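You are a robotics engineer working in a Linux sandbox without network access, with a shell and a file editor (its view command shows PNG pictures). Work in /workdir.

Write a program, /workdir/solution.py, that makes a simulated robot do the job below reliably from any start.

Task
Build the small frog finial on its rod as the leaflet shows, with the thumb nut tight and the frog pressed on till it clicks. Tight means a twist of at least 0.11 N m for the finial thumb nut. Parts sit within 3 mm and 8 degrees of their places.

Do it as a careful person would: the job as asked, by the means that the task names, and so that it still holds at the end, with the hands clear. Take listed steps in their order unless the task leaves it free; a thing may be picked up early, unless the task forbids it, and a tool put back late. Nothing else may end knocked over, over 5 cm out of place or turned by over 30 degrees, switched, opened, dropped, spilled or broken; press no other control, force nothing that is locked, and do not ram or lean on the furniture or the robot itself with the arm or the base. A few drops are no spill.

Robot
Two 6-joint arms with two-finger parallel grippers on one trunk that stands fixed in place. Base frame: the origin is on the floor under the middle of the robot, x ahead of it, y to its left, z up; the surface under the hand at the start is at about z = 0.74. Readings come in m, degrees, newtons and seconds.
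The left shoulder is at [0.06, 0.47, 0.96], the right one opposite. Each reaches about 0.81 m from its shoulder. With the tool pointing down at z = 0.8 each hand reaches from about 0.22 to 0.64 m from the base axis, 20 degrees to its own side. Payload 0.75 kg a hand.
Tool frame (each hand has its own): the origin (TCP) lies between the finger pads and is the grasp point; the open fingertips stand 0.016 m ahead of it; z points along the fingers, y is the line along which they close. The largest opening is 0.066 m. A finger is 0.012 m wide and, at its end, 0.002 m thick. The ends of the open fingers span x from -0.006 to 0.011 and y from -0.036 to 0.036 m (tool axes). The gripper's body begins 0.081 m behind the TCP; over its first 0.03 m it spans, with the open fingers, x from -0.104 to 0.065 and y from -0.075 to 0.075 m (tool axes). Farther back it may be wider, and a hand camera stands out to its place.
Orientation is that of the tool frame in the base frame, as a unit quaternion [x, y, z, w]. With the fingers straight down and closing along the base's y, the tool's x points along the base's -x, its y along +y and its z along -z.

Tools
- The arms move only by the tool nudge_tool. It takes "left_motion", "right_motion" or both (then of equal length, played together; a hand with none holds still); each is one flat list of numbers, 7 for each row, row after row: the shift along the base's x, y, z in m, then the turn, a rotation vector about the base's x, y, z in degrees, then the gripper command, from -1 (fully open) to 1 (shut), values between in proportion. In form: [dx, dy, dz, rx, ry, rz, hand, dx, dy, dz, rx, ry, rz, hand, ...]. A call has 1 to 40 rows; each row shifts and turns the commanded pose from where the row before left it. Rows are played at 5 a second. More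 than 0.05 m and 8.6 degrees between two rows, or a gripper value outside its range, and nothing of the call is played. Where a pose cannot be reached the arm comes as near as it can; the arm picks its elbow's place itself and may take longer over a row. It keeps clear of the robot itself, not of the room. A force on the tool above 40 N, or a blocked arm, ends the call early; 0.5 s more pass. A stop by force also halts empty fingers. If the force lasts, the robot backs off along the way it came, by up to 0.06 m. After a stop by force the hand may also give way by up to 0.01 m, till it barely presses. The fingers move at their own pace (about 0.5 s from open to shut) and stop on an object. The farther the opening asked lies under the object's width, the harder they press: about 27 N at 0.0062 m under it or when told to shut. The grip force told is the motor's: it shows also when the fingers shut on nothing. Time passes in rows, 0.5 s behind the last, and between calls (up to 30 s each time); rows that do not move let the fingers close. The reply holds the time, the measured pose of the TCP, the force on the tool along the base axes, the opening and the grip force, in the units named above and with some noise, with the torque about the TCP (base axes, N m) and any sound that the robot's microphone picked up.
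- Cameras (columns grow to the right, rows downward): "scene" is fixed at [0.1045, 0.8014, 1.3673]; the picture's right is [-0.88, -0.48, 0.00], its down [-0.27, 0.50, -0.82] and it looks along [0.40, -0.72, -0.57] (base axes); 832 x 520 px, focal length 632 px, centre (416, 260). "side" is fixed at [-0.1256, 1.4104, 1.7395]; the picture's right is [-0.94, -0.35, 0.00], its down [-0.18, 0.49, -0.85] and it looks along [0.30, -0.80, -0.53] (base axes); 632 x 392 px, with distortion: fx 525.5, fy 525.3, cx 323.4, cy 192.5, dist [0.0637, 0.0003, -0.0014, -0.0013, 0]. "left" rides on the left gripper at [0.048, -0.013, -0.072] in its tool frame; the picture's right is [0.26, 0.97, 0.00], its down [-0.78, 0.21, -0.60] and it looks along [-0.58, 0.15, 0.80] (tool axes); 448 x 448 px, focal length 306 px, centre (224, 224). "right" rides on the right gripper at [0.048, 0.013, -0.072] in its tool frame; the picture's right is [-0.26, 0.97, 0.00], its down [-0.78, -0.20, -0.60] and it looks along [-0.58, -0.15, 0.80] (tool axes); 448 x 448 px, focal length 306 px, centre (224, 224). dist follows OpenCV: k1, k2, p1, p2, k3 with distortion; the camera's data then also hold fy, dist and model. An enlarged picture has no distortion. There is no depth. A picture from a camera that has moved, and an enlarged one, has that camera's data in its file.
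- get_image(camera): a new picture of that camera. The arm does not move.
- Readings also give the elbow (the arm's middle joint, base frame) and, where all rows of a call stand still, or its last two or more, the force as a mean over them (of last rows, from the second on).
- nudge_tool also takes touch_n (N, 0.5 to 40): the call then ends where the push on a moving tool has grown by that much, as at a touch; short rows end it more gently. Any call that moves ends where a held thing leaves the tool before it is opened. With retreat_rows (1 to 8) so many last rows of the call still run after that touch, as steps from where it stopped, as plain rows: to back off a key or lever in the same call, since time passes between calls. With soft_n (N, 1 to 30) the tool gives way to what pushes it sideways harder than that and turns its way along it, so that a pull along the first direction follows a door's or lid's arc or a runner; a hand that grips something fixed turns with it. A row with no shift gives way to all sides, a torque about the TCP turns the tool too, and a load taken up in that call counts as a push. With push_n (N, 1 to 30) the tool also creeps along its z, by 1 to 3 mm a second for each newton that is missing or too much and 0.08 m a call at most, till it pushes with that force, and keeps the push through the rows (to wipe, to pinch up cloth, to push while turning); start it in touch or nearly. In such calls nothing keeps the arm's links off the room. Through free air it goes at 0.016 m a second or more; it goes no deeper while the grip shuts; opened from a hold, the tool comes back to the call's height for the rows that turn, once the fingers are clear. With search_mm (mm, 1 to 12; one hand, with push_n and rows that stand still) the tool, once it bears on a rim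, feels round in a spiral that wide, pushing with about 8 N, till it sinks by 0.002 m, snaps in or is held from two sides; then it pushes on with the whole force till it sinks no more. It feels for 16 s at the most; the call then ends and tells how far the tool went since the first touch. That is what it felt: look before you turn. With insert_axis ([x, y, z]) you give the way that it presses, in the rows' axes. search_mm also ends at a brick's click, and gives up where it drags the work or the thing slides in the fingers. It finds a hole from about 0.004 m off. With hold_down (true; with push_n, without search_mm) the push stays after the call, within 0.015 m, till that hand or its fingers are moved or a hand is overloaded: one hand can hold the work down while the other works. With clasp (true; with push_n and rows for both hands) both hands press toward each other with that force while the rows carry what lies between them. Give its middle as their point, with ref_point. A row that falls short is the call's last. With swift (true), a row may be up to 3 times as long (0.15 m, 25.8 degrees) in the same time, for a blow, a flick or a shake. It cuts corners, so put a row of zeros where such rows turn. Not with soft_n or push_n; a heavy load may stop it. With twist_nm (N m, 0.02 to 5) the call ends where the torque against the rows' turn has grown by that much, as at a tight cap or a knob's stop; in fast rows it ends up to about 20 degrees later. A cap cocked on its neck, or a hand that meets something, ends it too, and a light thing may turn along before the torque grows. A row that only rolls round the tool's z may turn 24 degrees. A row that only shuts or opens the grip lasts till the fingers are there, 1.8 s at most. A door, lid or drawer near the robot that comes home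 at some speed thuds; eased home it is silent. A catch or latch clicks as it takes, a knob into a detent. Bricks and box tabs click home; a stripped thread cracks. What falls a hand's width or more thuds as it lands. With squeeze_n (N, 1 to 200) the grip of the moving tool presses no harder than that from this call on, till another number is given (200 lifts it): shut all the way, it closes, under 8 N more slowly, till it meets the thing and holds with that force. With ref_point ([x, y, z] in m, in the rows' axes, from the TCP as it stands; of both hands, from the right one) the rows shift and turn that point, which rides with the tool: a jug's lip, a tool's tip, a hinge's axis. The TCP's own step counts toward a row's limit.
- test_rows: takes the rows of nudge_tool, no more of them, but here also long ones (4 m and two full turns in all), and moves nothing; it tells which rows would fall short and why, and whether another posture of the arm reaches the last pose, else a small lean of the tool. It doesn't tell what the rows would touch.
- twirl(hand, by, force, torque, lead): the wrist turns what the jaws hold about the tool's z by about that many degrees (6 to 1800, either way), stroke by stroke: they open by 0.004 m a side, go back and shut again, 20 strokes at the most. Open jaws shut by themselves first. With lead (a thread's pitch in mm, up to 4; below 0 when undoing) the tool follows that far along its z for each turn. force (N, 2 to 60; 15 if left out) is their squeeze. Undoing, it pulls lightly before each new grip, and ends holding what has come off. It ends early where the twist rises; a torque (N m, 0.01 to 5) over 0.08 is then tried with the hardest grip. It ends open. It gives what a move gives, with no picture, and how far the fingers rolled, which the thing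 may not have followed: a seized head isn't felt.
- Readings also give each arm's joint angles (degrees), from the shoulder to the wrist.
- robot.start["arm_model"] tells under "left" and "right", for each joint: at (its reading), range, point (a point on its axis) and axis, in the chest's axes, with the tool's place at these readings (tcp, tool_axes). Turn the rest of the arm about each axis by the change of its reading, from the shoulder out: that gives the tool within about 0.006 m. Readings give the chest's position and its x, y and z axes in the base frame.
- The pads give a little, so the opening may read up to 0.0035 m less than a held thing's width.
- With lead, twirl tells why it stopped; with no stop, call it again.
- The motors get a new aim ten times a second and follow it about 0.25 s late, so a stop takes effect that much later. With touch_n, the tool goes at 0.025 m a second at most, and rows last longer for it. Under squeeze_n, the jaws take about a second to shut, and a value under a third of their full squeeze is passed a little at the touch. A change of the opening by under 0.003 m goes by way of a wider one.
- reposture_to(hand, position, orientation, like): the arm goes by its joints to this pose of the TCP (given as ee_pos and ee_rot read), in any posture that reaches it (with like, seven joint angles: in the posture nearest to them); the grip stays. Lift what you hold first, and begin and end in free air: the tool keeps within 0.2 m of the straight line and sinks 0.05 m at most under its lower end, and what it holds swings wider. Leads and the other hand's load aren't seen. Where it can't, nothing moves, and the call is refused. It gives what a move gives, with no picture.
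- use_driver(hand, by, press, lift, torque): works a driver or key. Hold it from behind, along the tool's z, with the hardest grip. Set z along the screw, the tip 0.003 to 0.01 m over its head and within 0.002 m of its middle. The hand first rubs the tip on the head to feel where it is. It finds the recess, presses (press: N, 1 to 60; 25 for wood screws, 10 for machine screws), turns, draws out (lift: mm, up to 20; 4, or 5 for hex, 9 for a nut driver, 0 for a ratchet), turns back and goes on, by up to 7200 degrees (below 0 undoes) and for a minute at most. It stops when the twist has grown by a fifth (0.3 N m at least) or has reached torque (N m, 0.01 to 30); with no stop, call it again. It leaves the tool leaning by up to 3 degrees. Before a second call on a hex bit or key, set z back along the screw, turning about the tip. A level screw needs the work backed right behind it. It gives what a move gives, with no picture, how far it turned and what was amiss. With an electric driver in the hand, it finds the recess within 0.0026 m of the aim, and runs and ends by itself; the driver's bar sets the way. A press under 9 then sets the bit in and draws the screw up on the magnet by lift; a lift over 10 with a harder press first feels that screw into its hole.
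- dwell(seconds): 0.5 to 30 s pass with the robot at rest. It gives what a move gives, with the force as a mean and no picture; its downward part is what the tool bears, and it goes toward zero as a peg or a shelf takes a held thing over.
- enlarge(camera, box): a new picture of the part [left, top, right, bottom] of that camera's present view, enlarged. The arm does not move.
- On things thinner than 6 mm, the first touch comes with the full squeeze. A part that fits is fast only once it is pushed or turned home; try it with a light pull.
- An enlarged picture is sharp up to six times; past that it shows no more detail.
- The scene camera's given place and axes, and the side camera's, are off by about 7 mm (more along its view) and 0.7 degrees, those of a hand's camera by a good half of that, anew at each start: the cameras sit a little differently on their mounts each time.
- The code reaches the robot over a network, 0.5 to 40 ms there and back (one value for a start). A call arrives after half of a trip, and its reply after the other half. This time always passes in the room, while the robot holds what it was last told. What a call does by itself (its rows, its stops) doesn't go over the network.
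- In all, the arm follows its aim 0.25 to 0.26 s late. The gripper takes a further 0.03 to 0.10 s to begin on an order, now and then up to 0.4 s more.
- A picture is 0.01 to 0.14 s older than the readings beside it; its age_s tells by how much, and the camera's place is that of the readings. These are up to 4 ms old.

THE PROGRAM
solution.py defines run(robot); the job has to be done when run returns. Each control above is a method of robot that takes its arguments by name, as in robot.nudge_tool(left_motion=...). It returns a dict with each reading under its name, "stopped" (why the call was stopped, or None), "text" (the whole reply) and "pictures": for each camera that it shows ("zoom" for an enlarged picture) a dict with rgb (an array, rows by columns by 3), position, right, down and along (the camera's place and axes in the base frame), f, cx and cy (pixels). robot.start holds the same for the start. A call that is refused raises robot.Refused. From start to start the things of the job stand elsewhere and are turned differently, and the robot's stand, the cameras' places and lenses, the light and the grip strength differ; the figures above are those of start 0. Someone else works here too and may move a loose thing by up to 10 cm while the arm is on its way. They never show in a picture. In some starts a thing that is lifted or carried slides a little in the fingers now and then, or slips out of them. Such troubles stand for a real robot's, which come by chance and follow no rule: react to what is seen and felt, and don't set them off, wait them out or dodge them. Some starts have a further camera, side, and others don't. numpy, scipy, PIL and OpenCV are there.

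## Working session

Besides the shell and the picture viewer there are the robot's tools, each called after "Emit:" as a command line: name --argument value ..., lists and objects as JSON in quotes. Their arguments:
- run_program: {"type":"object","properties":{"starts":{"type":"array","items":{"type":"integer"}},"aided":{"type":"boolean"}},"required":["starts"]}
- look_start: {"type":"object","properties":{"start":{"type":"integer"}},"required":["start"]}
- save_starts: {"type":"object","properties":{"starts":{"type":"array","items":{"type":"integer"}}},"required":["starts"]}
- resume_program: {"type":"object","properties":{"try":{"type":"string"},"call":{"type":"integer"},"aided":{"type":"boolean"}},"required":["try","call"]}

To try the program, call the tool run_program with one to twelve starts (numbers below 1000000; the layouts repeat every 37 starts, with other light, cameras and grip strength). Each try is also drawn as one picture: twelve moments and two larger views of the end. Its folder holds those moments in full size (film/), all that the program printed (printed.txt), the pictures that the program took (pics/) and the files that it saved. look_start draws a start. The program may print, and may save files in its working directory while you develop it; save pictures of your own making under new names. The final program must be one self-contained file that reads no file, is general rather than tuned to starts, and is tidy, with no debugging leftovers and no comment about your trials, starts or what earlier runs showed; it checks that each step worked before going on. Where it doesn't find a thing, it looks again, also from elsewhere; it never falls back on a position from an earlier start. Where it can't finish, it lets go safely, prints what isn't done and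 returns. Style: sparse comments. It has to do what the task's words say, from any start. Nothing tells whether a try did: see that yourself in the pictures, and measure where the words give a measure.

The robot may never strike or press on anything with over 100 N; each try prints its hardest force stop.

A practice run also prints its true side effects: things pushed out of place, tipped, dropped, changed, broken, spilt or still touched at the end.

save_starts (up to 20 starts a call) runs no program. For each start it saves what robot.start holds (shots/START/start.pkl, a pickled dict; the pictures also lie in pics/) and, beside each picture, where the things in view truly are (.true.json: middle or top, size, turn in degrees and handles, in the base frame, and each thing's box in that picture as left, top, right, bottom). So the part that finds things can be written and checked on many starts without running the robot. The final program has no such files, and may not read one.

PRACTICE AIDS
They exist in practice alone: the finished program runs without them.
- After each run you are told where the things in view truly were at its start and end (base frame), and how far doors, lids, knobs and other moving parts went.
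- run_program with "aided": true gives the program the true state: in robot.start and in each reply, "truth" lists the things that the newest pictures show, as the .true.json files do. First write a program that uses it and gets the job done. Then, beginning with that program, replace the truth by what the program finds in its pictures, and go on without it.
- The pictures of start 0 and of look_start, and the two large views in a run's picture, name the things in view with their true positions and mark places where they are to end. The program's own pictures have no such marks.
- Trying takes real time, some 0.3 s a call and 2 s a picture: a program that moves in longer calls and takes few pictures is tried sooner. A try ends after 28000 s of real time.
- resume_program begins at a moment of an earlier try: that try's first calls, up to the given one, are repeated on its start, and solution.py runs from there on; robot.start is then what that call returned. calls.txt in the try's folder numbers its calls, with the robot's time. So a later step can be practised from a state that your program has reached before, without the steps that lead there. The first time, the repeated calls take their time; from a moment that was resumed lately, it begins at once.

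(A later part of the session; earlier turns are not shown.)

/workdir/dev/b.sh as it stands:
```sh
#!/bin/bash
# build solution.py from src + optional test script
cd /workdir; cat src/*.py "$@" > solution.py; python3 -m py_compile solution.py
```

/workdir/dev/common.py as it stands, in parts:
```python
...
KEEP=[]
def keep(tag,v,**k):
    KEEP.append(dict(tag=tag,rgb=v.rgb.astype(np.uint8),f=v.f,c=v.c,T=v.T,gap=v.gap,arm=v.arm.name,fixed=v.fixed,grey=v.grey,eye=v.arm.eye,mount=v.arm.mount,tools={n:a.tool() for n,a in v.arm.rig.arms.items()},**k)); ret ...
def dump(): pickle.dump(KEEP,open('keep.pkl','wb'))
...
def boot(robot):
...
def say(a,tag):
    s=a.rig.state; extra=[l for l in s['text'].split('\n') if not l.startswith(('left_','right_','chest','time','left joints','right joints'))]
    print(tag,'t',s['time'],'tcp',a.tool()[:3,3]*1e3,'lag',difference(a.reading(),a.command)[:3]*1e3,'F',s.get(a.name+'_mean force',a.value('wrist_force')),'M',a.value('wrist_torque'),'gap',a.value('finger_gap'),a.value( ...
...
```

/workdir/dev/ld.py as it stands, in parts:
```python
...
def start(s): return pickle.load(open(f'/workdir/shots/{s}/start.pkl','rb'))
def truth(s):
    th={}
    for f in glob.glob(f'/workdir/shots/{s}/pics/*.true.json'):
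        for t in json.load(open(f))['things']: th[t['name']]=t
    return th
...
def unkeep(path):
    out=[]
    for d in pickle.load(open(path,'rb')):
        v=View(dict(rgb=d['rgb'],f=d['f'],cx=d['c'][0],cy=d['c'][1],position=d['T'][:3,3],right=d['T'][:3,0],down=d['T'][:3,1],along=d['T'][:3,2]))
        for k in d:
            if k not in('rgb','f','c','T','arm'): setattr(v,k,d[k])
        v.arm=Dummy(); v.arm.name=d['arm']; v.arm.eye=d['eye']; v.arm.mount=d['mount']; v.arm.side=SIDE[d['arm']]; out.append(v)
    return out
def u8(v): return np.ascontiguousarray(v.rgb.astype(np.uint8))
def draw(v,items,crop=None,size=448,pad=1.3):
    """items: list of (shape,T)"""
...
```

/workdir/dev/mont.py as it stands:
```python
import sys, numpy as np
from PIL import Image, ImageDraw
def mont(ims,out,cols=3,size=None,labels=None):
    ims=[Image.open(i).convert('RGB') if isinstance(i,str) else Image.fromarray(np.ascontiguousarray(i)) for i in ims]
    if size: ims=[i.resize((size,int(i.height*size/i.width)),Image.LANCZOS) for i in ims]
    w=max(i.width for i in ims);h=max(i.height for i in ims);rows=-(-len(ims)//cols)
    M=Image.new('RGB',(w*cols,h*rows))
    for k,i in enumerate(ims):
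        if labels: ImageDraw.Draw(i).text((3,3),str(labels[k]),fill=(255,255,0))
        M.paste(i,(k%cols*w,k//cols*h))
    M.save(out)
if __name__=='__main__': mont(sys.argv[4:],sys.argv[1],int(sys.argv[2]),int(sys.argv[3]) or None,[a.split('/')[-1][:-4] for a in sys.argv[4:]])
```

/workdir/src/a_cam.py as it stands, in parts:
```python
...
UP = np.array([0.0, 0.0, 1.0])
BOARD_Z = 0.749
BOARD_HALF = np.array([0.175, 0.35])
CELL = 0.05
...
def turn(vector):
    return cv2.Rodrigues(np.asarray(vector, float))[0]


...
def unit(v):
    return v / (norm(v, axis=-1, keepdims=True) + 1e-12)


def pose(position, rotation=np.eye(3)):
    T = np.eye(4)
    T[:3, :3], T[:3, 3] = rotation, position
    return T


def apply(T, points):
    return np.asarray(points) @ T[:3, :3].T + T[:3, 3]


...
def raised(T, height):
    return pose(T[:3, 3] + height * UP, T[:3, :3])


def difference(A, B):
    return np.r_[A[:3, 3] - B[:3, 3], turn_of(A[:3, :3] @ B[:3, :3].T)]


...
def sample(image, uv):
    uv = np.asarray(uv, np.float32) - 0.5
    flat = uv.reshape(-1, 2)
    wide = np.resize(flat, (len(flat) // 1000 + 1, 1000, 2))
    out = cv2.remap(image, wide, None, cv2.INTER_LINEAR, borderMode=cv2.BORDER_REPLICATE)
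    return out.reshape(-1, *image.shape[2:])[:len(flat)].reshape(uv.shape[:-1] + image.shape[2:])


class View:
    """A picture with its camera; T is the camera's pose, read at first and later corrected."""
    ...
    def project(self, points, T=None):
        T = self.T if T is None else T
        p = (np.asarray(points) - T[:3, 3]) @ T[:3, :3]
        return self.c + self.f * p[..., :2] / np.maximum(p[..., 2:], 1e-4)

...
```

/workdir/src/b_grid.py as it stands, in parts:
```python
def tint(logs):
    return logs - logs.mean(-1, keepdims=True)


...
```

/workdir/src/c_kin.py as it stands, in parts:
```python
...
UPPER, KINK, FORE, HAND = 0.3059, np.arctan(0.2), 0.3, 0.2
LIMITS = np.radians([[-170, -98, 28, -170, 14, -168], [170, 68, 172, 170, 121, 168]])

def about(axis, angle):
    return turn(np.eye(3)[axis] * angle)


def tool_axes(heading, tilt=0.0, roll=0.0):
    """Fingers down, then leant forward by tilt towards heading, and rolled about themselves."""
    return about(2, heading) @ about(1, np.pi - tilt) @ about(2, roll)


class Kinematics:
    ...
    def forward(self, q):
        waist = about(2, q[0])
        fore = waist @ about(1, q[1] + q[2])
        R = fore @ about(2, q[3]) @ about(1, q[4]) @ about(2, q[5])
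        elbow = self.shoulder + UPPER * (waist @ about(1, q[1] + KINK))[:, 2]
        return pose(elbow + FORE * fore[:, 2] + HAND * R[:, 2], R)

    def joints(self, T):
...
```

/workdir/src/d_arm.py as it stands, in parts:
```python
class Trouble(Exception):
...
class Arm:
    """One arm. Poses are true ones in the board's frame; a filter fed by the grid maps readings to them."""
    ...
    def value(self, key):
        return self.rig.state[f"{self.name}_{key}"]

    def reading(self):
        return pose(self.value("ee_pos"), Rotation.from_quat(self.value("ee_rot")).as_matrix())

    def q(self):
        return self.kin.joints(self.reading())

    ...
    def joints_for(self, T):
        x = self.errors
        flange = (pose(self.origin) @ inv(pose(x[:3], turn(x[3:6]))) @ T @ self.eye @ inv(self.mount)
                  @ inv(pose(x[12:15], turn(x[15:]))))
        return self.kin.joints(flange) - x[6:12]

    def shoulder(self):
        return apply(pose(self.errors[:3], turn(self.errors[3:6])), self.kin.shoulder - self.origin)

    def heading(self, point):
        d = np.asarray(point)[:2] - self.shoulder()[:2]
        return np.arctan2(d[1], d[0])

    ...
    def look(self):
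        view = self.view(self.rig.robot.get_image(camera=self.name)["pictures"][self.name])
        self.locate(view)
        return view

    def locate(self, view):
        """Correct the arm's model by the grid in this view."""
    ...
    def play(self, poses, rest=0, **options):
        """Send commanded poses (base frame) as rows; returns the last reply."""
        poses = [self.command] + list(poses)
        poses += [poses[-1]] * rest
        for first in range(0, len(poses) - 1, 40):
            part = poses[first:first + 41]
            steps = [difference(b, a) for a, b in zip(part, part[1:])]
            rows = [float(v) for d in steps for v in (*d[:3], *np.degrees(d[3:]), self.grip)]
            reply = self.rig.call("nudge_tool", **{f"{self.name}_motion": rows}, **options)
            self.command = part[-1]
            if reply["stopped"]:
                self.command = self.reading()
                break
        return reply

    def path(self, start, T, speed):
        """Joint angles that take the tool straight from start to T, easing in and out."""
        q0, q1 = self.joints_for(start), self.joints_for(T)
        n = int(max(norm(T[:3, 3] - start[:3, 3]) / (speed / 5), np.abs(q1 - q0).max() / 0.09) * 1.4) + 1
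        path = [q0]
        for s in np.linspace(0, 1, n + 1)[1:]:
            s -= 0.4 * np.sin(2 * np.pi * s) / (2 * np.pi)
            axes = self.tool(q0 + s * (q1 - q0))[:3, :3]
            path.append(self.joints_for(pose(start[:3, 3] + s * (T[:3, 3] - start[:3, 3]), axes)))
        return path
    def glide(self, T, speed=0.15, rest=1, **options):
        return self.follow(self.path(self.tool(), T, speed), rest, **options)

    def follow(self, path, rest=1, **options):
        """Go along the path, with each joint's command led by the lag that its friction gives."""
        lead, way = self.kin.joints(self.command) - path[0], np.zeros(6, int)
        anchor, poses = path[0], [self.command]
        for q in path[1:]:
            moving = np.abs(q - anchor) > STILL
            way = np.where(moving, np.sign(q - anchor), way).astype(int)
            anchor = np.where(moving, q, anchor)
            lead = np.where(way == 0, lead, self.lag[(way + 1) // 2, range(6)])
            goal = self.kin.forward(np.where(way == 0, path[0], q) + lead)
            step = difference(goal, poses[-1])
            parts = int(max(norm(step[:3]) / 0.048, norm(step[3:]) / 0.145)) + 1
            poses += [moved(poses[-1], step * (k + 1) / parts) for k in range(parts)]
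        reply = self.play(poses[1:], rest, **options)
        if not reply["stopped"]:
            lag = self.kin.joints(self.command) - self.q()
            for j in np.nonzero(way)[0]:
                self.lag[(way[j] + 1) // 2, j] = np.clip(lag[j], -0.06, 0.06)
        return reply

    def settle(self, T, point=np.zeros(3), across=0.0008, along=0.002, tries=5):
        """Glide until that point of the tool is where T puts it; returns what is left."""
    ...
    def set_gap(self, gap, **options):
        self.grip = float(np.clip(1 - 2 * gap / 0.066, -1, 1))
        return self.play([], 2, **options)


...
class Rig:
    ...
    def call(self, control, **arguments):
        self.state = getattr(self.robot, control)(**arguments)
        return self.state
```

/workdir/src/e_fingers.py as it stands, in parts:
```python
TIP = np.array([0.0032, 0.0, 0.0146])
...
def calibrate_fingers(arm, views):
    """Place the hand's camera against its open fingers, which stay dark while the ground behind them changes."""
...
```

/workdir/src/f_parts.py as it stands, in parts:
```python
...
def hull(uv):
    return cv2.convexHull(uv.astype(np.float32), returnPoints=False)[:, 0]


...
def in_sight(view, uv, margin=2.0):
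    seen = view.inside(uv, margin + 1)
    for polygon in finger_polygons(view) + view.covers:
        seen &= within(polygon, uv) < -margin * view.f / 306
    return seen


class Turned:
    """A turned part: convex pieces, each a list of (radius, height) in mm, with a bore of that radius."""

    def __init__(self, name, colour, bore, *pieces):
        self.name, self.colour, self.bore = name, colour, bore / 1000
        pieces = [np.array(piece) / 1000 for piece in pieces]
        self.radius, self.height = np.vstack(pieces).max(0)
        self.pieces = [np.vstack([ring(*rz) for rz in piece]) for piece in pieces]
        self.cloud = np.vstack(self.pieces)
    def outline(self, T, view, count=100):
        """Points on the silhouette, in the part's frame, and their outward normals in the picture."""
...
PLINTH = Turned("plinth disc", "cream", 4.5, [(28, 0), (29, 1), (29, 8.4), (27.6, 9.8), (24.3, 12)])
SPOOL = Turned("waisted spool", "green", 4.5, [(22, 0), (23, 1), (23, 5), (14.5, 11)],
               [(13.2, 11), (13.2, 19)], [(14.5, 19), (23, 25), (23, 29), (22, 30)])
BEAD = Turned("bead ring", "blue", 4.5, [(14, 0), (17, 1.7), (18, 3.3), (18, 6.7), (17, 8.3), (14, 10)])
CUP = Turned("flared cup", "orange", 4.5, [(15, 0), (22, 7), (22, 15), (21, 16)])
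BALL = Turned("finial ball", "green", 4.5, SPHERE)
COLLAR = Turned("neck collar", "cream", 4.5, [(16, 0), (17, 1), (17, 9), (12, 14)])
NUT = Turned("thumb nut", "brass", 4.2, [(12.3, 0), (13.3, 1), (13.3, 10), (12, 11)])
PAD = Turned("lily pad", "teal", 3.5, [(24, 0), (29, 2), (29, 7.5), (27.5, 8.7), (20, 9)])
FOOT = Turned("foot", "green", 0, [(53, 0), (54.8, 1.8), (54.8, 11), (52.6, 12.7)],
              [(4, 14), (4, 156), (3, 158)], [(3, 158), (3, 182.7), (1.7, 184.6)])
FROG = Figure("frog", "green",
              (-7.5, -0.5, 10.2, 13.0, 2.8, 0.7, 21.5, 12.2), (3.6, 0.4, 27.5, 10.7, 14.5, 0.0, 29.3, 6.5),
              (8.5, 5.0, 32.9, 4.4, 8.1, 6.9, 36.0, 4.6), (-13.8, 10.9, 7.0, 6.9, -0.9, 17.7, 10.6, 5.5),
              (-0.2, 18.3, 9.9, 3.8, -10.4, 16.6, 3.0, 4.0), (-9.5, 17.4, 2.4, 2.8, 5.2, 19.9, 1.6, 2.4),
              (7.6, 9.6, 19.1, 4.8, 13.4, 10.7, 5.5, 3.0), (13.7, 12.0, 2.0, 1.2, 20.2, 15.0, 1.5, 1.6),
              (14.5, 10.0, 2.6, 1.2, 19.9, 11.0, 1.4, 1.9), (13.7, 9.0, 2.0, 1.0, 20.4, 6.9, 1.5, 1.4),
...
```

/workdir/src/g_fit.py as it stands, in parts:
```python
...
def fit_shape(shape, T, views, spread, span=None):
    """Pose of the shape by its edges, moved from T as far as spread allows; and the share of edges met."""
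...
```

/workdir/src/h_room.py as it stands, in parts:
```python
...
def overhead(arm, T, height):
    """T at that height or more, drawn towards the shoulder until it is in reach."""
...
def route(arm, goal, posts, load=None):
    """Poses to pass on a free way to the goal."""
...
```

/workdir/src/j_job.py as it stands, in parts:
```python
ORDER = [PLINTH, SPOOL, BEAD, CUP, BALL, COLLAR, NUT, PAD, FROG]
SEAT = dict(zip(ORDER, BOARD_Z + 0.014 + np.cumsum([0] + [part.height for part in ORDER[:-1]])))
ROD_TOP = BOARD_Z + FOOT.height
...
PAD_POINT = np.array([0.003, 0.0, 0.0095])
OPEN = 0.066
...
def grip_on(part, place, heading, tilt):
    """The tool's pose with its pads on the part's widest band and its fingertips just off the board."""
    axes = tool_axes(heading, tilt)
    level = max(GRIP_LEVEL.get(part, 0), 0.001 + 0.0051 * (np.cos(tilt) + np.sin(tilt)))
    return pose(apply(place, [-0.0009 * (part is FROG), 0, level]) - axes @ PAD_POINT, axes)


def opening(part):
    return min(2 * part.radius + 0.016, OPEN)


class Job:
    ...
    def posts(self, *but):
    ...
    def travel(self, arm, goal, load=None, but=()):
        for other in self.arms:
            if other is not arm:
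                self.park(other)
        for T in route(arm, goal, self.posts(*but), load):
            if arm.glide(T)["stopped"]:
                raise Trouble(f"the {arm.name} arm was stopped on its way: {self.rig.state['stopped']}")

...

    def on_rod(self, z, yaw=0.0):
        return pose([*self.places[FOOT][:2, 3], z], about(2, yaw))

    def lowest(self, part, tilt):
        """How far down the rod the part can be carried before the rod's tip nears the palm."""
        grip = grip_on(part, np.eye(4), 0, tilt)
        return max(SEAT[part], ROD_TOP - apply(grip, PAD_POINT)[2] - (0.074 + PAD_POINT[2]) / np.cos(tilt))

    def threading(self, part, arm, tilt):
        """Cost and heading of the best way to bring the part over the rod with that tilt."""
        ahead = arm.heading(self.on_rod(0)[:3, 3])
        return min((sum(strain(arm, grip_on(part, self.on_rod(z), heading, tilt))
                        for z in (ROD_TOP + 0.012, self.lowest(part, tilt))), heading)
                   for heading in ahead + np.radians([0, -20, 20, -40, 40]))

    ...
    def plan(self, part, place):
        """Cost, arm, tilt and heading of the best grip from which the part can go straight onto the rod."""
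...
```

```bash
cd /workdir; python3 - <<'E'
s=open('src/d_arm.py').read()
s=s.replace("def follow(self, path, rest=1, **options):","def follow(self, path, rest=1, free=True, **options):").replace('''        if not reply["stopped"]:
            lag =''','''        if free and not reply["stopped"]:
            lag =''')
open('src/d_arm.py','w').write(s)
s=open('src/f_parts.py').read()
s=s.replace('''class Turned:''','''def shadow(shape, T, view):
    uv = view.project(apply(T, shape.cloud))
    return uv[hull(uv)]


class Turned:''')
open('src/f_parts.py','w').write(s)
E
cat >> src/j_job.py <<'E'

    def refit(self, part, view, span=0.008):
        """Update the part's place on the board from a close view; False where it is not there."""
        T, share = fit_shape(part, self.places[part], [view], [span, span, 0, 0, 0, 0.2 * (part is FROG)], [span, span, 0])
        note("refit", part.name, view, part, T, share, difference(T, self.places[part]) * 1e3)
        if share > 0.42:
            self.places[part] = T
        return share > 0.42

    def pick(self, part, arm, tilt, heading):
        """Returns the part's pose in the tool frame, or None where it was not got."""
        def grip():
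            return grip_on(part, self.places[part], heading, tilt)

        self.travel(arm, raised(grip(), 0.065))
        if not self.refit(part, arm.look()):
            return None
        arm.grip = 1 - 2 * opening(part) / OPEN
        above = part.height + 0.006 - (apply(grip(), TIP)[2] - BOARD_Z)
        arm.glide(raised(grip(), above), 0.06)
        if not self.refit(part, arm.look(), 0.004):
            return None
        arm.settle(raised(grip(), above), across=0.0012, along=0.004, tries=3)
        arm.glide(raised(grip(), 0.004), 0.03)
        miss = arm.settle(grip(), PAD_POINT, across=0.0015, along=0.0012, tries=3)
        place = self.places[part]
        arm.set_gap(0)
        held = inv(arm.tool()) @ place
        held[1, 3] = 0
        note("gripped", miss * 1e3, arm.value("finger_gap"))
        arm.glide(raised(grip(), 0.065), 0.08)
        return self.in_hand(part, arm, held, arm.look())

    def in_hand(self, part, arm, held, view):
        tool = view.T @ inv(arm.eye)
        T, share = fit_shape(part, tool @ held, [view], [0.003] * 3 + [0.03] * 3, [0.005] * 3)
        note("in hand", part.name, view, part, T, share, difference(T, tool @ held) * 1e3)
        view.covers.append(shadow(part, T, view))
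        return inv(tool) @ T if share > 0.45 else None

    def over_rod(self, held, axes, z):
        """The tool's pose near those axes that has the held part upright on the rod's axis at height z."""
        axes = turn(np.cross(axes @ held[:3, 2], UP)) @ axes
        return pose(self.on_rod(z)[:3, 3] - axes @ held[:3, 3], axes)

    def see_foot(self, arm):
        axis = self.on_rod(BOARD_Z + 0.05)[:3, 3]
        axes = tool_axes(arm.heading(axis))
        self.travel(arm, pose(axis - axes @ (arm.eye[:3, 3] + 0.3 * unit(TIP - arm.eye[:3, 3])), axes))
        view = arm.look()
        view.covers += [shadow(part, self.on_rod(SEAT[part]), view) for part in self.built]
        self.refit(FOOT, view)
        view.covers = []
        return view

    def thread(self, part, arm, tilt, held):
        axes = tool_axes(self.threading(part, arm, tilt)[1], tilt)
        self.travel(arm, self.over_rod(held, axes, ROD_TOP + 0.022), apply(held, part.cloud[::5]))
        held = self.in_hand(part, arm, held, arm.look())
        for attempt in range(4):
            for z in (0.022, 0.013, 0.006):
                arm.glide(self.over_rod(held, axes, ROD_TOP + z), 0.04)
                note("   hover", (arm.tool() @ held - self.on_rod(ROD_TOP))[:3, 3] * 1e3)
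            miss = arm.settle(self.over_rod(held, axes, ROD_TOP + 0.004), held[:3, 3], across=0.0006, along=0.003, tries=3)
            view = arm.look()
            held = self.in_hand(part, arm, held, view)
            note("   hover", (arm.tool() @ held - self.on_rod(ROD_TOP))[:3, 3] * 1e3)
            if norm((arm.tool() @ held - self.on_rod(0))[:2, 3]) < 0.001:
                break
        return axes, held
E
cat >> dev/common.py <<'E'
NOTES=[]
def note(tag,*a):
    out=[]
    for i,x in enumerate(a):
        if isinstance(x,View):
            keep(tag,x,part=a[i+1].name,P=a[i+2],covers=x.covers); out.append(f'[{len(KEEP)-1} {"fix" if x.fixed else "NOFIX"} {np.round(getattr(x,"miss",[np.zeros(6)])[0][:3]*1e3,1)}]')
        elif isinstance(x,(Turned,Figure)) or (isinstance(x,np.ndarray) and x.shape==(4,4)): pass
        elif isinstance(x,(float,np.floating)): out.append(round(float(x),4))
        else: out.append(x)
    print(tag,*out)
TRUE={'plinth disc':PLINTH,'waisted spool':SPOOL,'bead ring':BEAD,'flared cup':CUP,'finial ball':BALL,'neck collar':COLLAR,'finial thumb nut':NUT,'lily pad':PAD,'weighted finial foot':FOOT,'little frog':FROG}
def tplace(J,P):
    t=J.rig.truth[next(n for n in TRUE if TRUE[n] is P)]
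    return pose([*J.rig.toW(t['centre'])[:2],BOARD_Z],about(2,np.radians(t['yaw']-90)))
def bootjob(robot):
    J=Job(robot); J.rig=boot(robot); J.arms=list(J.rig.arms.values())
    for P in TRUE.values(): J.places[P]=tplace(J,P)
    return J
def shot(J,z0,z1):
    p=J.rig.robot.start['pictures']['scene']; v=View(p); B=J.arms[0].origin; c=J.places[FOOT][:3,3]*[1,1,0]+B
    uv=v.project([c+[0,0,z0],c+[0,0,z1]]); m=uv.mean(0); h=max(np.ptp(uv,axis=0).max()*.6,45)
    r=J.rig.robot.enlarge(camera='scene',box=[int(x) for x in np.clip(np.r_[m-[h*1.6,h],m+[h*1.6,h]],0,[832,520,832,520])])
E
cat > tmp/t5.py <<'E'
def run(robot):
  J=bootjob(robot)
  try:
    J.see_foot(min(J.arms,key=lambda a:norm(a.shoulder()-J.places[FOOT][:3,3])))
    for P in ORDER[:7]:
        for k in range(3):
            c,a,tilt,h=J.plan(P,J.places[P]); print('==',P.name,a.name,np.degrees(tilt),c)
            held=J.pick(P,a,tilt,h)
            if held is not None: break
            a.set_gap(OPEN); a.look(); J.places[P]=tplace(J,P)
        del J.places[P]
        axes,held=J.thread(P,a,tilt,held)
        low=J.lowest(P,tilt)+.001
        if P is NUT: low=BOARD_Z+.158
        for z in [z for z in (ROD_TOP-.01,ROD_TOP-.022,ROD_TOP-.04,ROD_TOP-.065) if z>low+.004]+[low]:
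            a.glide(J.over_rod(held,axes,z),.03,free=False); say(a,f'down {(a.tool()@held-J.on_rod(z))[:3,3]*1e3}')
        if P is NUT: break
        a.set_gap(opening(P)); say(a,'let go'); shot(J,.76,.96)
        J.built.append(P); a.glide(J.over_rod(held,axes,ROD_TOP+.02),.08); a.grip=-1
        v=J.see_foot(a); T,s=fit_shape(P,J.on_rod(SEAT[P]),[v],[.0005,.0005,.005,0,0,0],[0,0,.01]); note('seated',v,P,T,s,difference(T,J.on_rod(SEAT[P]))*1e3)
    for z in (.155,.152,.149):
        a.glide(J.over_rod(held,axes,BOARD_Z+z),.02,free=False); say(a,f'down {(a.tool()@held-J.on_rod(BOARD_Z))[:3,3]*1e3}')
    J.in_hand(NUT,a,held,a.look())
    pickle.dump((J.places[FOOT],held,axes,a.name,{n:(b.errors,b.doubt,b.eye,b.lag,b.origin,b.command,b.mount) for n,b in J.rig.arms.items()}),open('state.pkl','wb'))
    for i in range(4):
        J.rig.call('twirl',hand=a.name,by=720,force=10,torque=.15,lead=1.25); say(a,'twirl'); shot(J,.88,.96)
        v=a.look(); T,s=fit_shape(NUT,J.on_rod(SEAT[NUT]+.004),[v],[.001,.001,.005,0,0,0],[0,0,.008]); note('nut',v,NUT,T,s,difference(T,J.on_rod(SEAT[NUT]))*1e3)
    a.command=a.reading(); a.set_gap(OPEN); a.glide(raised(a.tool(),.08))
  finally: dump()
E
dev/b.sh dev/common.py tmp/t5.py
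```

```text
(no output)
```

Emit:
run_program --starts '[2]' --aided true

```text
start 2: the program crashed; ended at 258 s after 136 calls; force stops 0; side effects: none; picture: runs/011_start2/film.png
truly, at the start (base frame, m): weighted finial foot middle [0.408, -0.09, 0.841], turned 176.0 degrees; plinth disc middle [0.469, -0.284, 0.755], turned -108.0 degrees; waisted spool middle [0.656, 0.126, 0.764], turned -136.0 degrees; bead ring middle [0.525, 0.238, 0.754], turned -98.0 degrees; flared cup middle [0.531, -0.041, 0.757], turned -100.0 degrees; finial ball middle [0.614, -0.051, 0.774], turned -145.0 degrees; neck collar middle [0.463, -0.2, 0.756], turned -87.0 degrees; lily pad middle [0.402, 0.066, 0.753], turned 13.0 degrees; finial thumb nut middle [0.527, -0.21, 0.754], turned 78.0 degrees; little frog middle [0.566, -0.318, 0.768], turned 125.0 degrees; finial project board middle [0.515, -0.032, 0.744], turned -90.0 degrees
truly, at the end (base frame, m): weighted finial foot middle [0.408, -0.09, 0.841], turned 176.0 degrees; plinth disc middle [0.409, -0.089, 0.775], turned -70.0 degrees; waisted spool middle [0.656, 0.126, 0.764], turned -136.0 degrees; bead ring middle [0.525, 0.238, 0.754], turned -98.0 degrees; flared cup middle [0.531, -0.041, 0.757], turned -100.0 degrees; neck collar middle [0.463, -0.2, 0.756], turned -87.0 degrees; lily pad middle [0.402, 0.066, 0.753], turned 13.0 degrees; finial thumb nut middle [0.527, -0.21, 0.754], turned 78.0 degrees; little frog middle [0.566, -0.318, 0.768], turned 125.0 degrees; finial project board middle [0.515, -0.032, 0.744], turned -90.0 degrees; finial leaflet middle [0.819, -0.035, 0.873], turned -92.0 degrees
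.48  0.13] t 121.5 tcp [-103.41  -54.71  909.55] lag [ 1.2  -0.62  6.64] F [1.5, 1.1, 1.5] M [-0.05, 0.06, 0.0] gap 0.0561 33.4 None []
down [-0.8  -1.09 -0.49] t 123.5 tcp [-102.99  -55.25  883.89] lag [-0.97  1.76  5.93] F [1.6, 1.7, 1.6] M [-0.11, 0.04, 0.01] gap 0.0561 32.8 None []
down [-1.26 -0.88 -2.81] t 125.4 tcp [-103.51  -55.11  858.01] lag [ 1.69 -0.6   3.61] F [4.1, 3.2, 1.4] M [-0.04, 0.02, 0.02] gap 0.0561 32.6 None []
let go t 126.5 tcp [-104.1   -55.31  857.03] lag [ 1.09 -0.8   2.61] F [1.63, 1.55, 1.65] M [0.01, 0.01, -0.03] gap 0.0659 0.0 None []
refit foot [19 fix [-0.5  0.1  0.1]] 0.7314 [-0.02 -0.16 -0.   -0.    0.   -0.  ]
seated [20 fix [-0.5  0.1  0.1]] 0.7854 [ 0.1   0.4   6.37 -0.   -0.   -0.  ]
== waisted spool left 32.5 1.8151226959558395
refit waisted spool [21 NOFIX [0. 0. 0.]] 0.865 [ 3.05 -0.06 -0.    0.   -0.   -0.  ]
refit waisted spool [22 NOFIX [0. 0. 0.]] 0.8495 [ 1.45  0.09  0.    0.   -0.   -0.  ]
gripped [-33.17 -97.3  113.6 ] 0.0001
in hand waisted spool [23 fix [-4.2  1.6 -0.9]] 0.0 [-3.33  3.33  0.    0.    0.    0.  ]
== waisted spool left 32.5 1.8741544585059182
refit waisted spool [24 fix [-0.  -0.2 -0.9]] 0.8553 [ 1.89 -1.24 -0.   -0.    0.   -0.  ]
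refit waisted spool [25 NOFIX [0. 0. 0.]] 0.7535 [-2.81  0.83 -0.   -0.    0.    0.  ]
gripped [ -77.68 -134.31   24.26] 0.0
in hand waisted spool [26 NOFIX [0. 0. 0.]] 0.0 [0. 0. 0. 0. 0. 0.]
== waisted spool left 32.5 1.8416109701452599
refit waisted spool [27 fix [-1.1 -3.7 -0.6]] 0.9226 [ 1.89 -1.18 -0.   -0.   -0.   -0.  ]
refit waisted spool [28 NOFIX [0. 0. 0.]] 0.6795 [-3.06 -1.01 -0.   -0.    0.    0.  ]
gripped [-46.32 -70.85  -2.63] 0.0
in hand waisted spool [29 NOFIX [0. 0. 0.]] 0.0 [0. 0. 0. 0. 0. 0.]
Traceback (most recent call last):
  File "solution.py", line 986, in run
    axes,held=J.thread(P,a,tilt,held)
              ~~~~~~~~^^^^^^^^^^^^^^^
  File "solution.py", line 872, in thread
    self.travel(arm, self.over_rod(held, axes, ROD_TOP + 0.022), apply(held, part.cloud[::5]))
                     ~~~~~~~~~~~~~^^^^^^^^^^^^^^^^^^^^^^^^^^^^^
  File "solution.py", line 857, in over_rod
    axes = turn(np.cross(axes @ held[:3, 2], UP)) @ axes
                                ~~~~^^^^^^^
TypeError: 'NoneType' object is not subscriptable
```

```bash
cd /workdir; head -22 runs/011_start2/printed.txt | cut -c1-200; sed -n 85,112p runs/011_start2/calls.txt | cut -c1-250; cat > dev/kv.py <<'E'
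exec(open('dev/ld.py').read())
# usage: kv.py run idx...   (c suffix = crop)
K=unkeep(glob.glob(f'runs/{sys.argv[1]}*/keep.pkl')[0]); PN={p.name:p for p in ORDER+[FOOT]}; ims=[]
for a in sys.argv[2:]:
    v=K[int(a.rstrip('c'))]
    if hasattr(v,'P'): ims.append(draw(v,[(PN[v.part],v.P)],None if a.endswith('c') else (np.array([224,224]),224)))
    else: ims.append(u8(v))
mont(ims,'tmp/a.png',min(4,len(ims)),400,labels=sys.argv[2:])
E
python3 dev/kv.py 011 17 18 20 21 22 23 24 25
```

```text
fingers (array([ 0.  , -0.  ,  0.  ,  0.  ,  0.01, -0.  ]), np.float64(0.2116456432571046)) [ 0.   -0.01  0.   -0.01 -0.   -0.  ]
fingers (array([-0.01, -0.  ,  0.  ,  0.  ,  0.  , -0.  ]), np.float64(0.22764668118823145)) [-0.   -0.    0.    0.01  0.    0.  ]
refit foot [12 fix [-0.  -0.2 -0. ]] 0.7454 [ 0.49  2.1  -0.   -0.    0.    0.  ]
== plinth disc right 0.0 0.04628258268635817
refit plinth disc [13 fix [ 0.1 -0.7  0.1]] 0.8653 [-1.86  0.9  -0.    0.    0.    0.  ]
refit plinth disc [14 NOFIX [0. 0. 0.]] 0.8712 [-0.11 -0.2   0.   -0.   -0.   -0.  ]
gripped [1.43 1.38 0.12] 0.056
in hand plinth disc [15 fix [-0.2  0.   0.1]] 0.853 [ 0.21  0.07 -0.13 -1.03 -8.91  0.46]
in hand plinth disc [16 fix [ 0.1 -0.1 -0.6]] 0.8827 [-0.05 -0.04  0.02 -0.58  0.27  0.37]
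   hover [ 0.74  2.28 18.42]
   hover [ 0.45 -0.16 17.61]
   hover [ 1.27  0.59 12.02]
in hand plinth disc [17 fix [ 0.5  0.1 -0. ]] 0.8837 [-0.01 -0.01 -0.   -0.23  0.32  0.51]
   hover [-1.41  1.76  5.85]
   hover [-0.31  1.04 21.05]
   hover [ 1.01  1.16 17.51]
   hover [ 0.07 -1.45  4.83]
in hand plinth disc [18 fix [-0.1 -0.2  0. ]] 0.8819 [-0.01 -0.    0.01 -0.33 -0.33  0.45]
   hover [-0.55  0.48  5.97]
down [-1.27 -1.67 -3.38] t 118.7 tcp [-103.46  -55.82  936.01] lag [-2.11  0.6   3.13] F [-2.9, -1.6, -0.4] M [0.05, -0.09, 0.01] gap 0.0561 33.1 None []
down [-0.83 -1.35 -2.2 ] t 120.0 tcp [-103.02  -55.51  925.19] lag [-1.46  1.    4.3 ] F [0.3, 1.1, 1.4] M [-0.1, 0.05, 0.01] gap 0.0561 32.9 None []
down [-1.15 -0.48  0.13] t 121.5 tcp [-103.41  -54.71  909.55] lag [ 1.2  -0.62  6.64] F [1.5, 1.1, 1.5] M [-0.05, 0.06, 0.0] gap 0.0561 33.4 None []
85 153.4 s nudge_tool
86 154.1 s nudge_tool
87 154.8 s nudge_tool
88 156.4 s nudge_tool
89 157.1 s nudge_tool
90 157.1 s get_image
91 158.5 s nudge_tool
92 158.5 s get_image
93 159.7 s nudge_tool
94 160.4 s nudge_tool
95 160.4 s get_image
96 161.7 s nudge_tool
97 163.3 s nudge_tool
98 163.3 s get_image
99 164.3 s nudge_tool
100 165.0 s nudge_tool
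101 165.7 s nudge_tool
102 167.7 s nudge_tool
103 169.1 s nudge_tool
104 170.0 s nudge_tool
105 170.8 s nudge_tool
106 173.3 s nudge_tool
107 174.8 s nudge_tool
108 176.2 s nudge_tool
109 177.1 s nudge_tool
110 180.4 s nudge_tool
111 182.4 s nudge_tool
112 184.3 s nudge_tool
```

View /workdir/tmp/a.png

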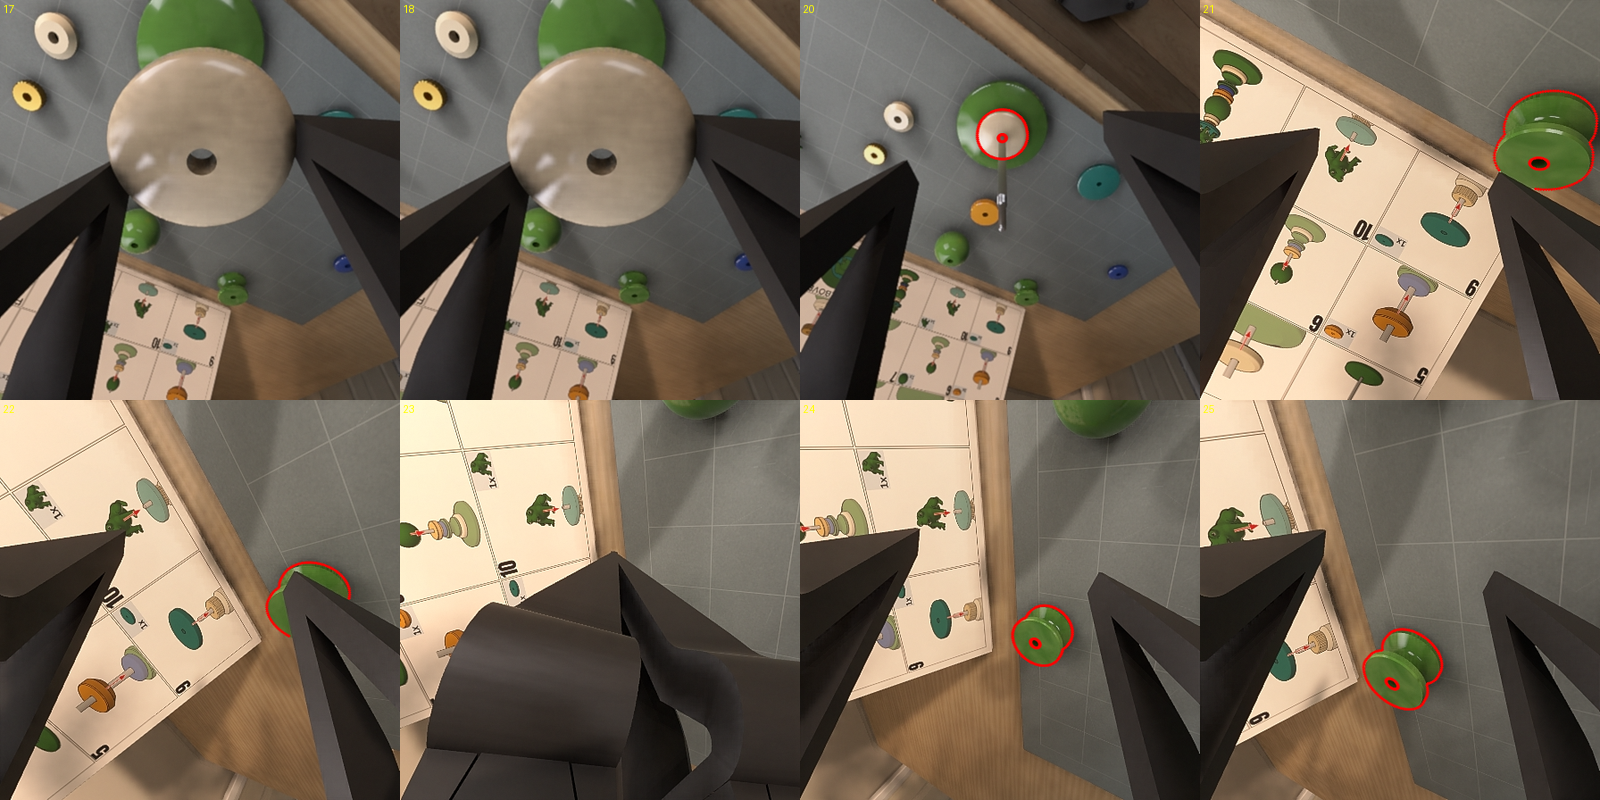

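```bash
cd /workdir; sed -i 's/BOARD_Z + 0.014 + np.cumsum/BOARD_Z + 0.02 + np.cumsum/' src/j_job.py; sed -i 's/\[(4, 14), (4, 156)/[(4, 20), (4, 156)/' src/f_parts.py
cat >> dev/common.py <<'E'
_play=Arm.play
VERB=[0]
def play2(self,poses,rest=0,**o):
    t=self.rig.state['time']; poses=list(poses); r=_play(self,poses,rest,**o)
    d=difference(self.reading(),self.command)
    extra=[l for l in r['text'].split('\n') if not l.startswith(('left_','right_','chest','time','left joints','right joints'))]
    if VERB[0] or extra or norm(d[:3])>.04: print('      play',self.name[0],len(poses)+rest,round(r['time']-t,1),d[:3]*1e3,np.degrees(d[3:]),'q',np.degrees(self.q()).round(1),'cmd',np.degrees(self.kin.joints(self.command)).round(1),extra)
    return r
Arm.play=play2
E
cat > tmp/t6.py <<'E'
def run(robot):
  J=bootjob(robot); VERB[0]=1
  try:
    P=SPOOL; c,a,tilt,h=J.plan(P,J.places[P]); print('==',P.name,a.name,np.degrees(tilt),c)
    G=raised(grip_on(P,J.places[P],h,tilt),.065); print(np.degrees(a.joints_for(G)))
    for T in route(a,G,J.posts()): print(T[:3,3],np.degrees(a.joints_for(T)))
    J.travel(a,G); print(J.rig.state['text']); a.glide(G); a.glide(raised(G,-.03))
  finally: dump()
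E
dev/b.sh dev/common.py tmp/t6.py
```

```text
(no output)
```

Emit:
run_program --starts '[2]' --aided true

```text
start 2: the program ran to its end; ended at 74 s after 31 calls; force stops 0; side effects: none; picture: runs/012_start2/film.png
truly, at the start (base frame, m): weighted finial foot middle [0.408, -0.09, 0.841], turned 176.0 degrees; plinth disc middle [0.469, -0.284, 0.755], turned -108.0 degrees; waisted spool middle [0.656, 0.126, 0.764], turned -136.0 degrees; bead ring middle [0.525, 0.238, 0.754], turned -98.0 degrees; flared cup middle [0.531, -0.041, 0.757], turned -100.0 degrees; finial ball middle [0.614, -0.051, 0.774], turned -145.0 degrees; neck collar middle [0.463, -0.2, 0.756], turned -87.0 degrees; lily pad middle [0.402, 0.066, 0.753], turned 13.0 degrees; finial thumb nut middle [0.527, -0.21, 0.754], turned 78.0 degrees; little frog middle [0.566, -0.318, 0.768], turned 125.0 degrees; finial project board middle [0.515, -0.032, 0.744], turned -90.0 degrees
truly, at the end (base frame, m): weighted finial foot middle [0.408, -0.09, 0.841], turned 176.0 degrees; plinth disc middle [0.469, -0.284, 0.755], turned -108.0 degrees; waisted spool middle [0.677, 0.109, 0.764], turned -125.0 degrees; bead ring middle [0.525, 0.238, 0.754], turned -98.0 degrees; flared cup middle [0.531, -0.041, 0.757], turned -100.0 degrees; finial ball middle [0.614, -0.051, 0.774], turned -145.0 degrees; neck collar middle [0.463, -0.2, 0.756], turned -87.0 degrees; lily pad middle [0.402, 0.066, 0.753], turned 13.0 degrees; finial thumb nut middle [0.527, -0.21, 0.754], turned 78.0 degrees; little frog middle [0.566, -0.318, 0.768], turned 125.0 degrees; finial leaflet middle [0.819, -0.035, 0.873], turned -92.0 degrees; finial project board middle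 [0.515, -0.032, 0.744], turned -90.0 degrees
41.75 -44.59] [ 4.3  -1.14 28.52] q [-34.3  55.6  14.6   1.3 119.9  35.8] cmd [-30.1  51.   14.3   2.4 122.5  69.4] ['left hand out of reach, approached as far as the arm can: row 23 (row 23: the arm is stretched; short by 0.006 m and 4.0 degrees)']
fingers (array([ 0.  , -0.  ,  0.  , -0.  ,  0.01, -0.  ]), np.float64(0.20408009351093895)) [ 0.   -0.   -0.   -0.01 -0.    0.  ]
      play l 3 1.3 [ -8.62 -41.8  -61.53] [ 6.09 -0.32 28.03] q [-34.2  53.4  19.    1.2 120.4  36. ] cmd [-30.1  50.5  11.5   2.4 126.9  69.4] []
      play l 30 6.6 [ -8.97 -41.57 -40.87] [-0.55  0.16 28.29] q [-17.  -17.8 115.3   1.2  83.3 -35.7] cmd [ -8.2 -18.9 108.4   1.9  90.1   1.6] []
fingers (array([-0.01, -0.  ,  0.  ,  0.  ,  0.  , -0.  ]), np.float64(0.2548411196230062)) [-0.   -0.    0.    0.01  0.    0.  ]
== waisted spool left 32.5 1.8210448412083327
[-30.92  54.72  47.33   1.7   43.72   1.81]
[0.14 0.16 0.85] [-30.92  54.72  47.33   1.7   43.72   1.81]
      play l 28 6.3 [-11.41 -37.69 -37.56] [-13.38   8.19  24.37] q [-34.6  65.5  35.    3.8  49.1 -27.2] cmd [-31.2  57.5  43.9   2.8  47.2   5.2] []
time: 72.3
left_ee_pos: [0.637, 0.0845, 0.8028]
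left_ee_rot: [0.076, 0.962, -0.109, 0.24]
left_wrist_force: [-9.9, 6.4, 5.3]
left_wrist_torque: [0.16, -0.07, 0.12]
left_finger_gap: 0.066
left_grasp_force: 0.0
left_joint angles: [34.6, 65.6, 0.0, 34.9, -3.8, 49.1, 27.1]
left_elbow: [0.3001, 0.3017, 1.0307]
right_ee_pos: [0.3301, -0.4175, 1.0633]
right_ee_rot: [-0.107, 0.994, 0.024, 0.014]
right_wrist_force: [2.9, 0.6, 0.4]
right_wrist_torque: [0.03, 0.1, 0.03]
right_finger_gap: 0.066
right_grasp_force: 0.0
right_joint angles: [9.0, -17.0, 0.0, 107.3, 2.7, 88.1, -3.4]
right_elbow: [0.0281, -0.4749, 1.2642]
left joints allow a turn about the tool's z of: [200.0, -140.0]
chest position: [-0.0004, -0.0001, 0.9599]
chest axes: [[1.0, 0.0, 0.0002], [0.0, 1.0, 0.0], [-0.0002, 0.0, 1.0]]
      play l 12 1.4 [-30.43 -73.84 -85.76] [-23.09  17.29  33.85] q [-34.5  68.7  28.7   3.8  47.2 -46.7] cmd [-27.5  53.6  43.9   0.7  42.3   5.2] ['left hand out of reach, approached as far as the arm can: row 4 (row 4: joint 2 at its end (1 is at the shoulder); short by 0.009 m and 7.0 degrees)']
      play l 20 0.7 [-13.8  -78.15 -36.7 ] [-23.76  15.42  36.8 ] q [-34.5  68.9  28.    3.6  47.5 -50.4] cmd [-27.5  53.5  52.3  -1.3  36.6   5.2] ['left hand out of reach, approached as far as the arm can: row 1 (row 1: joint 2 at its end (1 is at the shoulder); short by 0.007 m and 4.0 degrees)']
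```

```bash
cd /workdir; python3 - <<'E'
exec(open('dev/ld.py').read())
st=start(0); m=st['arm_model']; print(m.keys()); 
for k,v in m['left'].items(): print(k,v)
print(st['text'][-900:])
E
grep -h -i -E "reach|short|clear" runs/00*/printed.txt | cut -c1-260 | head
```

```text
dict_keys(['left', 'right'])
at [41.56, 11.77, 0.0, 85.73, -0.05, 83.16, 41.51]
range [[-175.0, 175.0], [-104.0, 70.0], [0.0, 0.0], [2.0, 178.0], [-175.0, 175.0], [-105.0, 126.0], [-175.0, 175.0]]
point [[0.06, 0.47, -0.048], [0.06, 0.47, 0.0], [0.06, 0.47, 0.0], [0.1494, 0.3907, 0.2815], [0.2978, 0.2592, 0.2554], [0.372, 0.1934, 0.2424], [0.3711, 0.1943, 0.1376]]
axis [[0.0, 0.0, -1.0], [0.6634, 0.7482, 0.0], [0.0, 0.0, 0.0], [0.6634, 0.7482, 0.0], [-0.7418, 0.6578, 0.1306], [0.6635, 0.7482, 0.0008], [0.0082, -0.0083, 0.9999]]
slides [False, False, False, False, False, False, False]
tcp [0.3704, 0.195, 0.0426]
tool_axes [[-1.0, 0.0003, 0.0074], [0.0003, 1.0, 0.0083], [-0.0074, 0.0083, -0.9999]]
time: 0.0
left_ee_pos: [0.3702, 0.1951, 1.0027]
left_ee_rot: [0.0, 1.0, 0.004, -0.004]
left_wrist_force: [-0.4, 0.0, -0.5]
left_wrist_torque: [-0.02, 0.0, 0.0]
left_finger_gap: 0.0658
left_grasp_force: 0.1
left_joint angles: [41.6, 11.8, 0.0, 85.7, 0.0, 83.2, 41.5]
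left_elbow: [0.1487, 0.3902, 1.2427]
right_ee_pos: [0.3379, -0.1051, 1.0282]
right_ee_rot: [-0.002, 1.0, -0.004, -0.004]
right_wrist_force: [0.4, -0.8, -0.2]
right_wrist_torque: [-0.02, 0.0, 0.03]
right_finger_gap: 0.066
right_grasp_force: 0.0
right_joint angles: [52.7, 20.5, 0.0, 68.0, 0.1, 92.2, 52.4]
right_elbow: [0.1608, -0.3411, 1.2203]
chest position: [0.0, 0.0002, 0.96]
chest axes: [[1.0, 0.0004, 0.0], [-0.0004, 1.0, 0.0], [0.0, 0.0, 1.0]]
every row is in reach
```

```bash
cd /workdir; python3 - <<'E'
s=open('src/c_kin.py').read()
s=s.replace("[170, 68, 172, 170, 121, 168]","[170, 66, 172, 170, 121, 168]")
open('src/c_kin.py','w').write(s)
s=open('src/d_arm.py').read()
s=s.replace('''            if reply["stopped"]:
                self.command = self.reading()
                break
        return reply
''','''            if reply["stopped"]:
                self.command = self.reading()
                break
            if "out of reach" in reply["text"]:
                self.resume()
                break
        return reply

    def resume(self):
        """After a call that fell short, make the present pose the commanded one."""
        self.command = self.reading()
        self.rig.call("reposture_to", hand=self.name, position=self.value("ee_pos"),
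                      orientation=self.value("ee_rot"), like=self.value("joint angles"))
''')
s=s.replace('''self.kin.forward(np.where(way == 0, path[0], q) + lead)''','''self.kin.forward(np.clip(np.where(way == 0, path[0], q) + lead, *(LIMITS + [[-0.07], [0.05]])))''')
open('src/d_arm.py','w').write(s)
s=open('src/j_job.py').read()
s=s.replace('''    def on_rod(self''','''    def survey(self, arm, stations):
        views = []
        for x, y, heading, tilt in stations:
            T = pose([x, y * arm.side, 1.01], tool_axes(heading * arm.side, tilt))
            self.travel(arm, overhead(arm, T, 0))
            views.append(arm.look())
        return views

    def get_bearings(self):
        """Tie both arms to the board, and their cameras to their fingers."""
        for arm in self.arms:
            arm.locate(arm.view(self.rig.robot.start["pictures"][arm.name]))
        views = []
        for arm in self.arms:
            own = self.survey(arm, STATIONS[:3])
            centre_board(arm, own)
            own += self.survey(arm, STATIONS[3:])
            centre_board(arm, own)
            calibrate_fingers(arm, own)
            views += own
        return views

    def on_rod(self''')
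s=s.replace('''TILTS =''','''STATIONS = [(-0.16, 0.1, 0.0, 0.0), (-0.16, 0.33, 0.0, 0.0), (-0.05, 0.2, 1.2, 0.0),
            (-0.02, 0.26, 0.3, -0.2), (-0.04, 0.1, -0.4, 0.0), (-0.08, 0.26, -1.3, 0.3)]
TILTS =''')
open('src/j_job.py','w').write(s)
E
cat > src/i_find.py <<'E'


def centre_board(arm, views):
    """The grid repeats, so shift the arm's frame by whole cells until the board's grey fills its outline."""
    views = [view for view in views if view.fixed]
    if not views:
        raise Trouble(f"the {arm.name} hand did not make out the board")
    x, y = np.mgrid[-0.32:0.321:0.01, -0.545:0.546:0.01]
    points = np.c_[x.ravel(), y.ravel(), np.full(x.size, BOARD_Z)]
    votes, looks = np.zeros(x.size), np.zeros(x.size)
    for view in views:
        uv = view.project(points)
        seen = in_sight(view, uv, 8) & (norm(points - view.T[:3, 3], axis=1) < 0.6)
        off = norm(tint(sample(view.logs, uv) - view.grey), axis=1)
        votes += seen * np.clip((0.13 - off) / 0.05, -1, 1)
        looks += seen
    shifts = CELL * np.array(list(itertools.product(range(-3, 4), range(-4, 5))))
    scores = [np.sum((votes / np.maximum(looks, 1))[np.all(np.abs(points[:, :2] - s) < BOARD_HALF, 1)]) for s in shifts]
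    shift = shifts[np.argmax(scores)]
    arm.errors = arm.errors - np.r_[shift, np.zeros(16)]
    for view in views:
        view.T = pose(view.T[:3, 3] - np.r_[shift, 0], view.T[:3, :3])
    note("board", shift, np.sort(scores)[-3:])
E
python3 - <<'E'
s=open('/workdir/dev/common.py').read()
s=s.replace("J=Job(robot); J.rig=boot(robot); J.arms=list(J.rig.arms.values())\n","""J=Job(robot); J.rig.truth={t['name']:t for t in robot.start['truth']}
    for v in J.get_bearings(): keep('survey',v)
    B=np.array(J.rig.truth['finial project board']['centre'])*[1,1,0]; yaw=np.mean([a.errors[5] for a in J.arms]); J.B=B
    J.rig.toW=lambda c: about(2,yaw)@(np.array(c)-B)
    for a in J.arms: print(a.name,'board centre error',(a.shoulder()-J.rig.toW(a.kin.shoulder))*1e3,a.fixes)
""").replace("B=J.arms[0].origin","B=J.B")
open('/workdir/dev/common.py','w').write(s)
E
cat > tmp/t6.py <<'E'
def run(robot):
  try:
    J=bootjob(robot)
    pickle.dump({P.name:T for P,T in J.places.items()},open('places.pkl','wb'))
  finally: dump()
E
dev/b.sh dev/common.py tmp/t6.py
```

```text
(no output)
```

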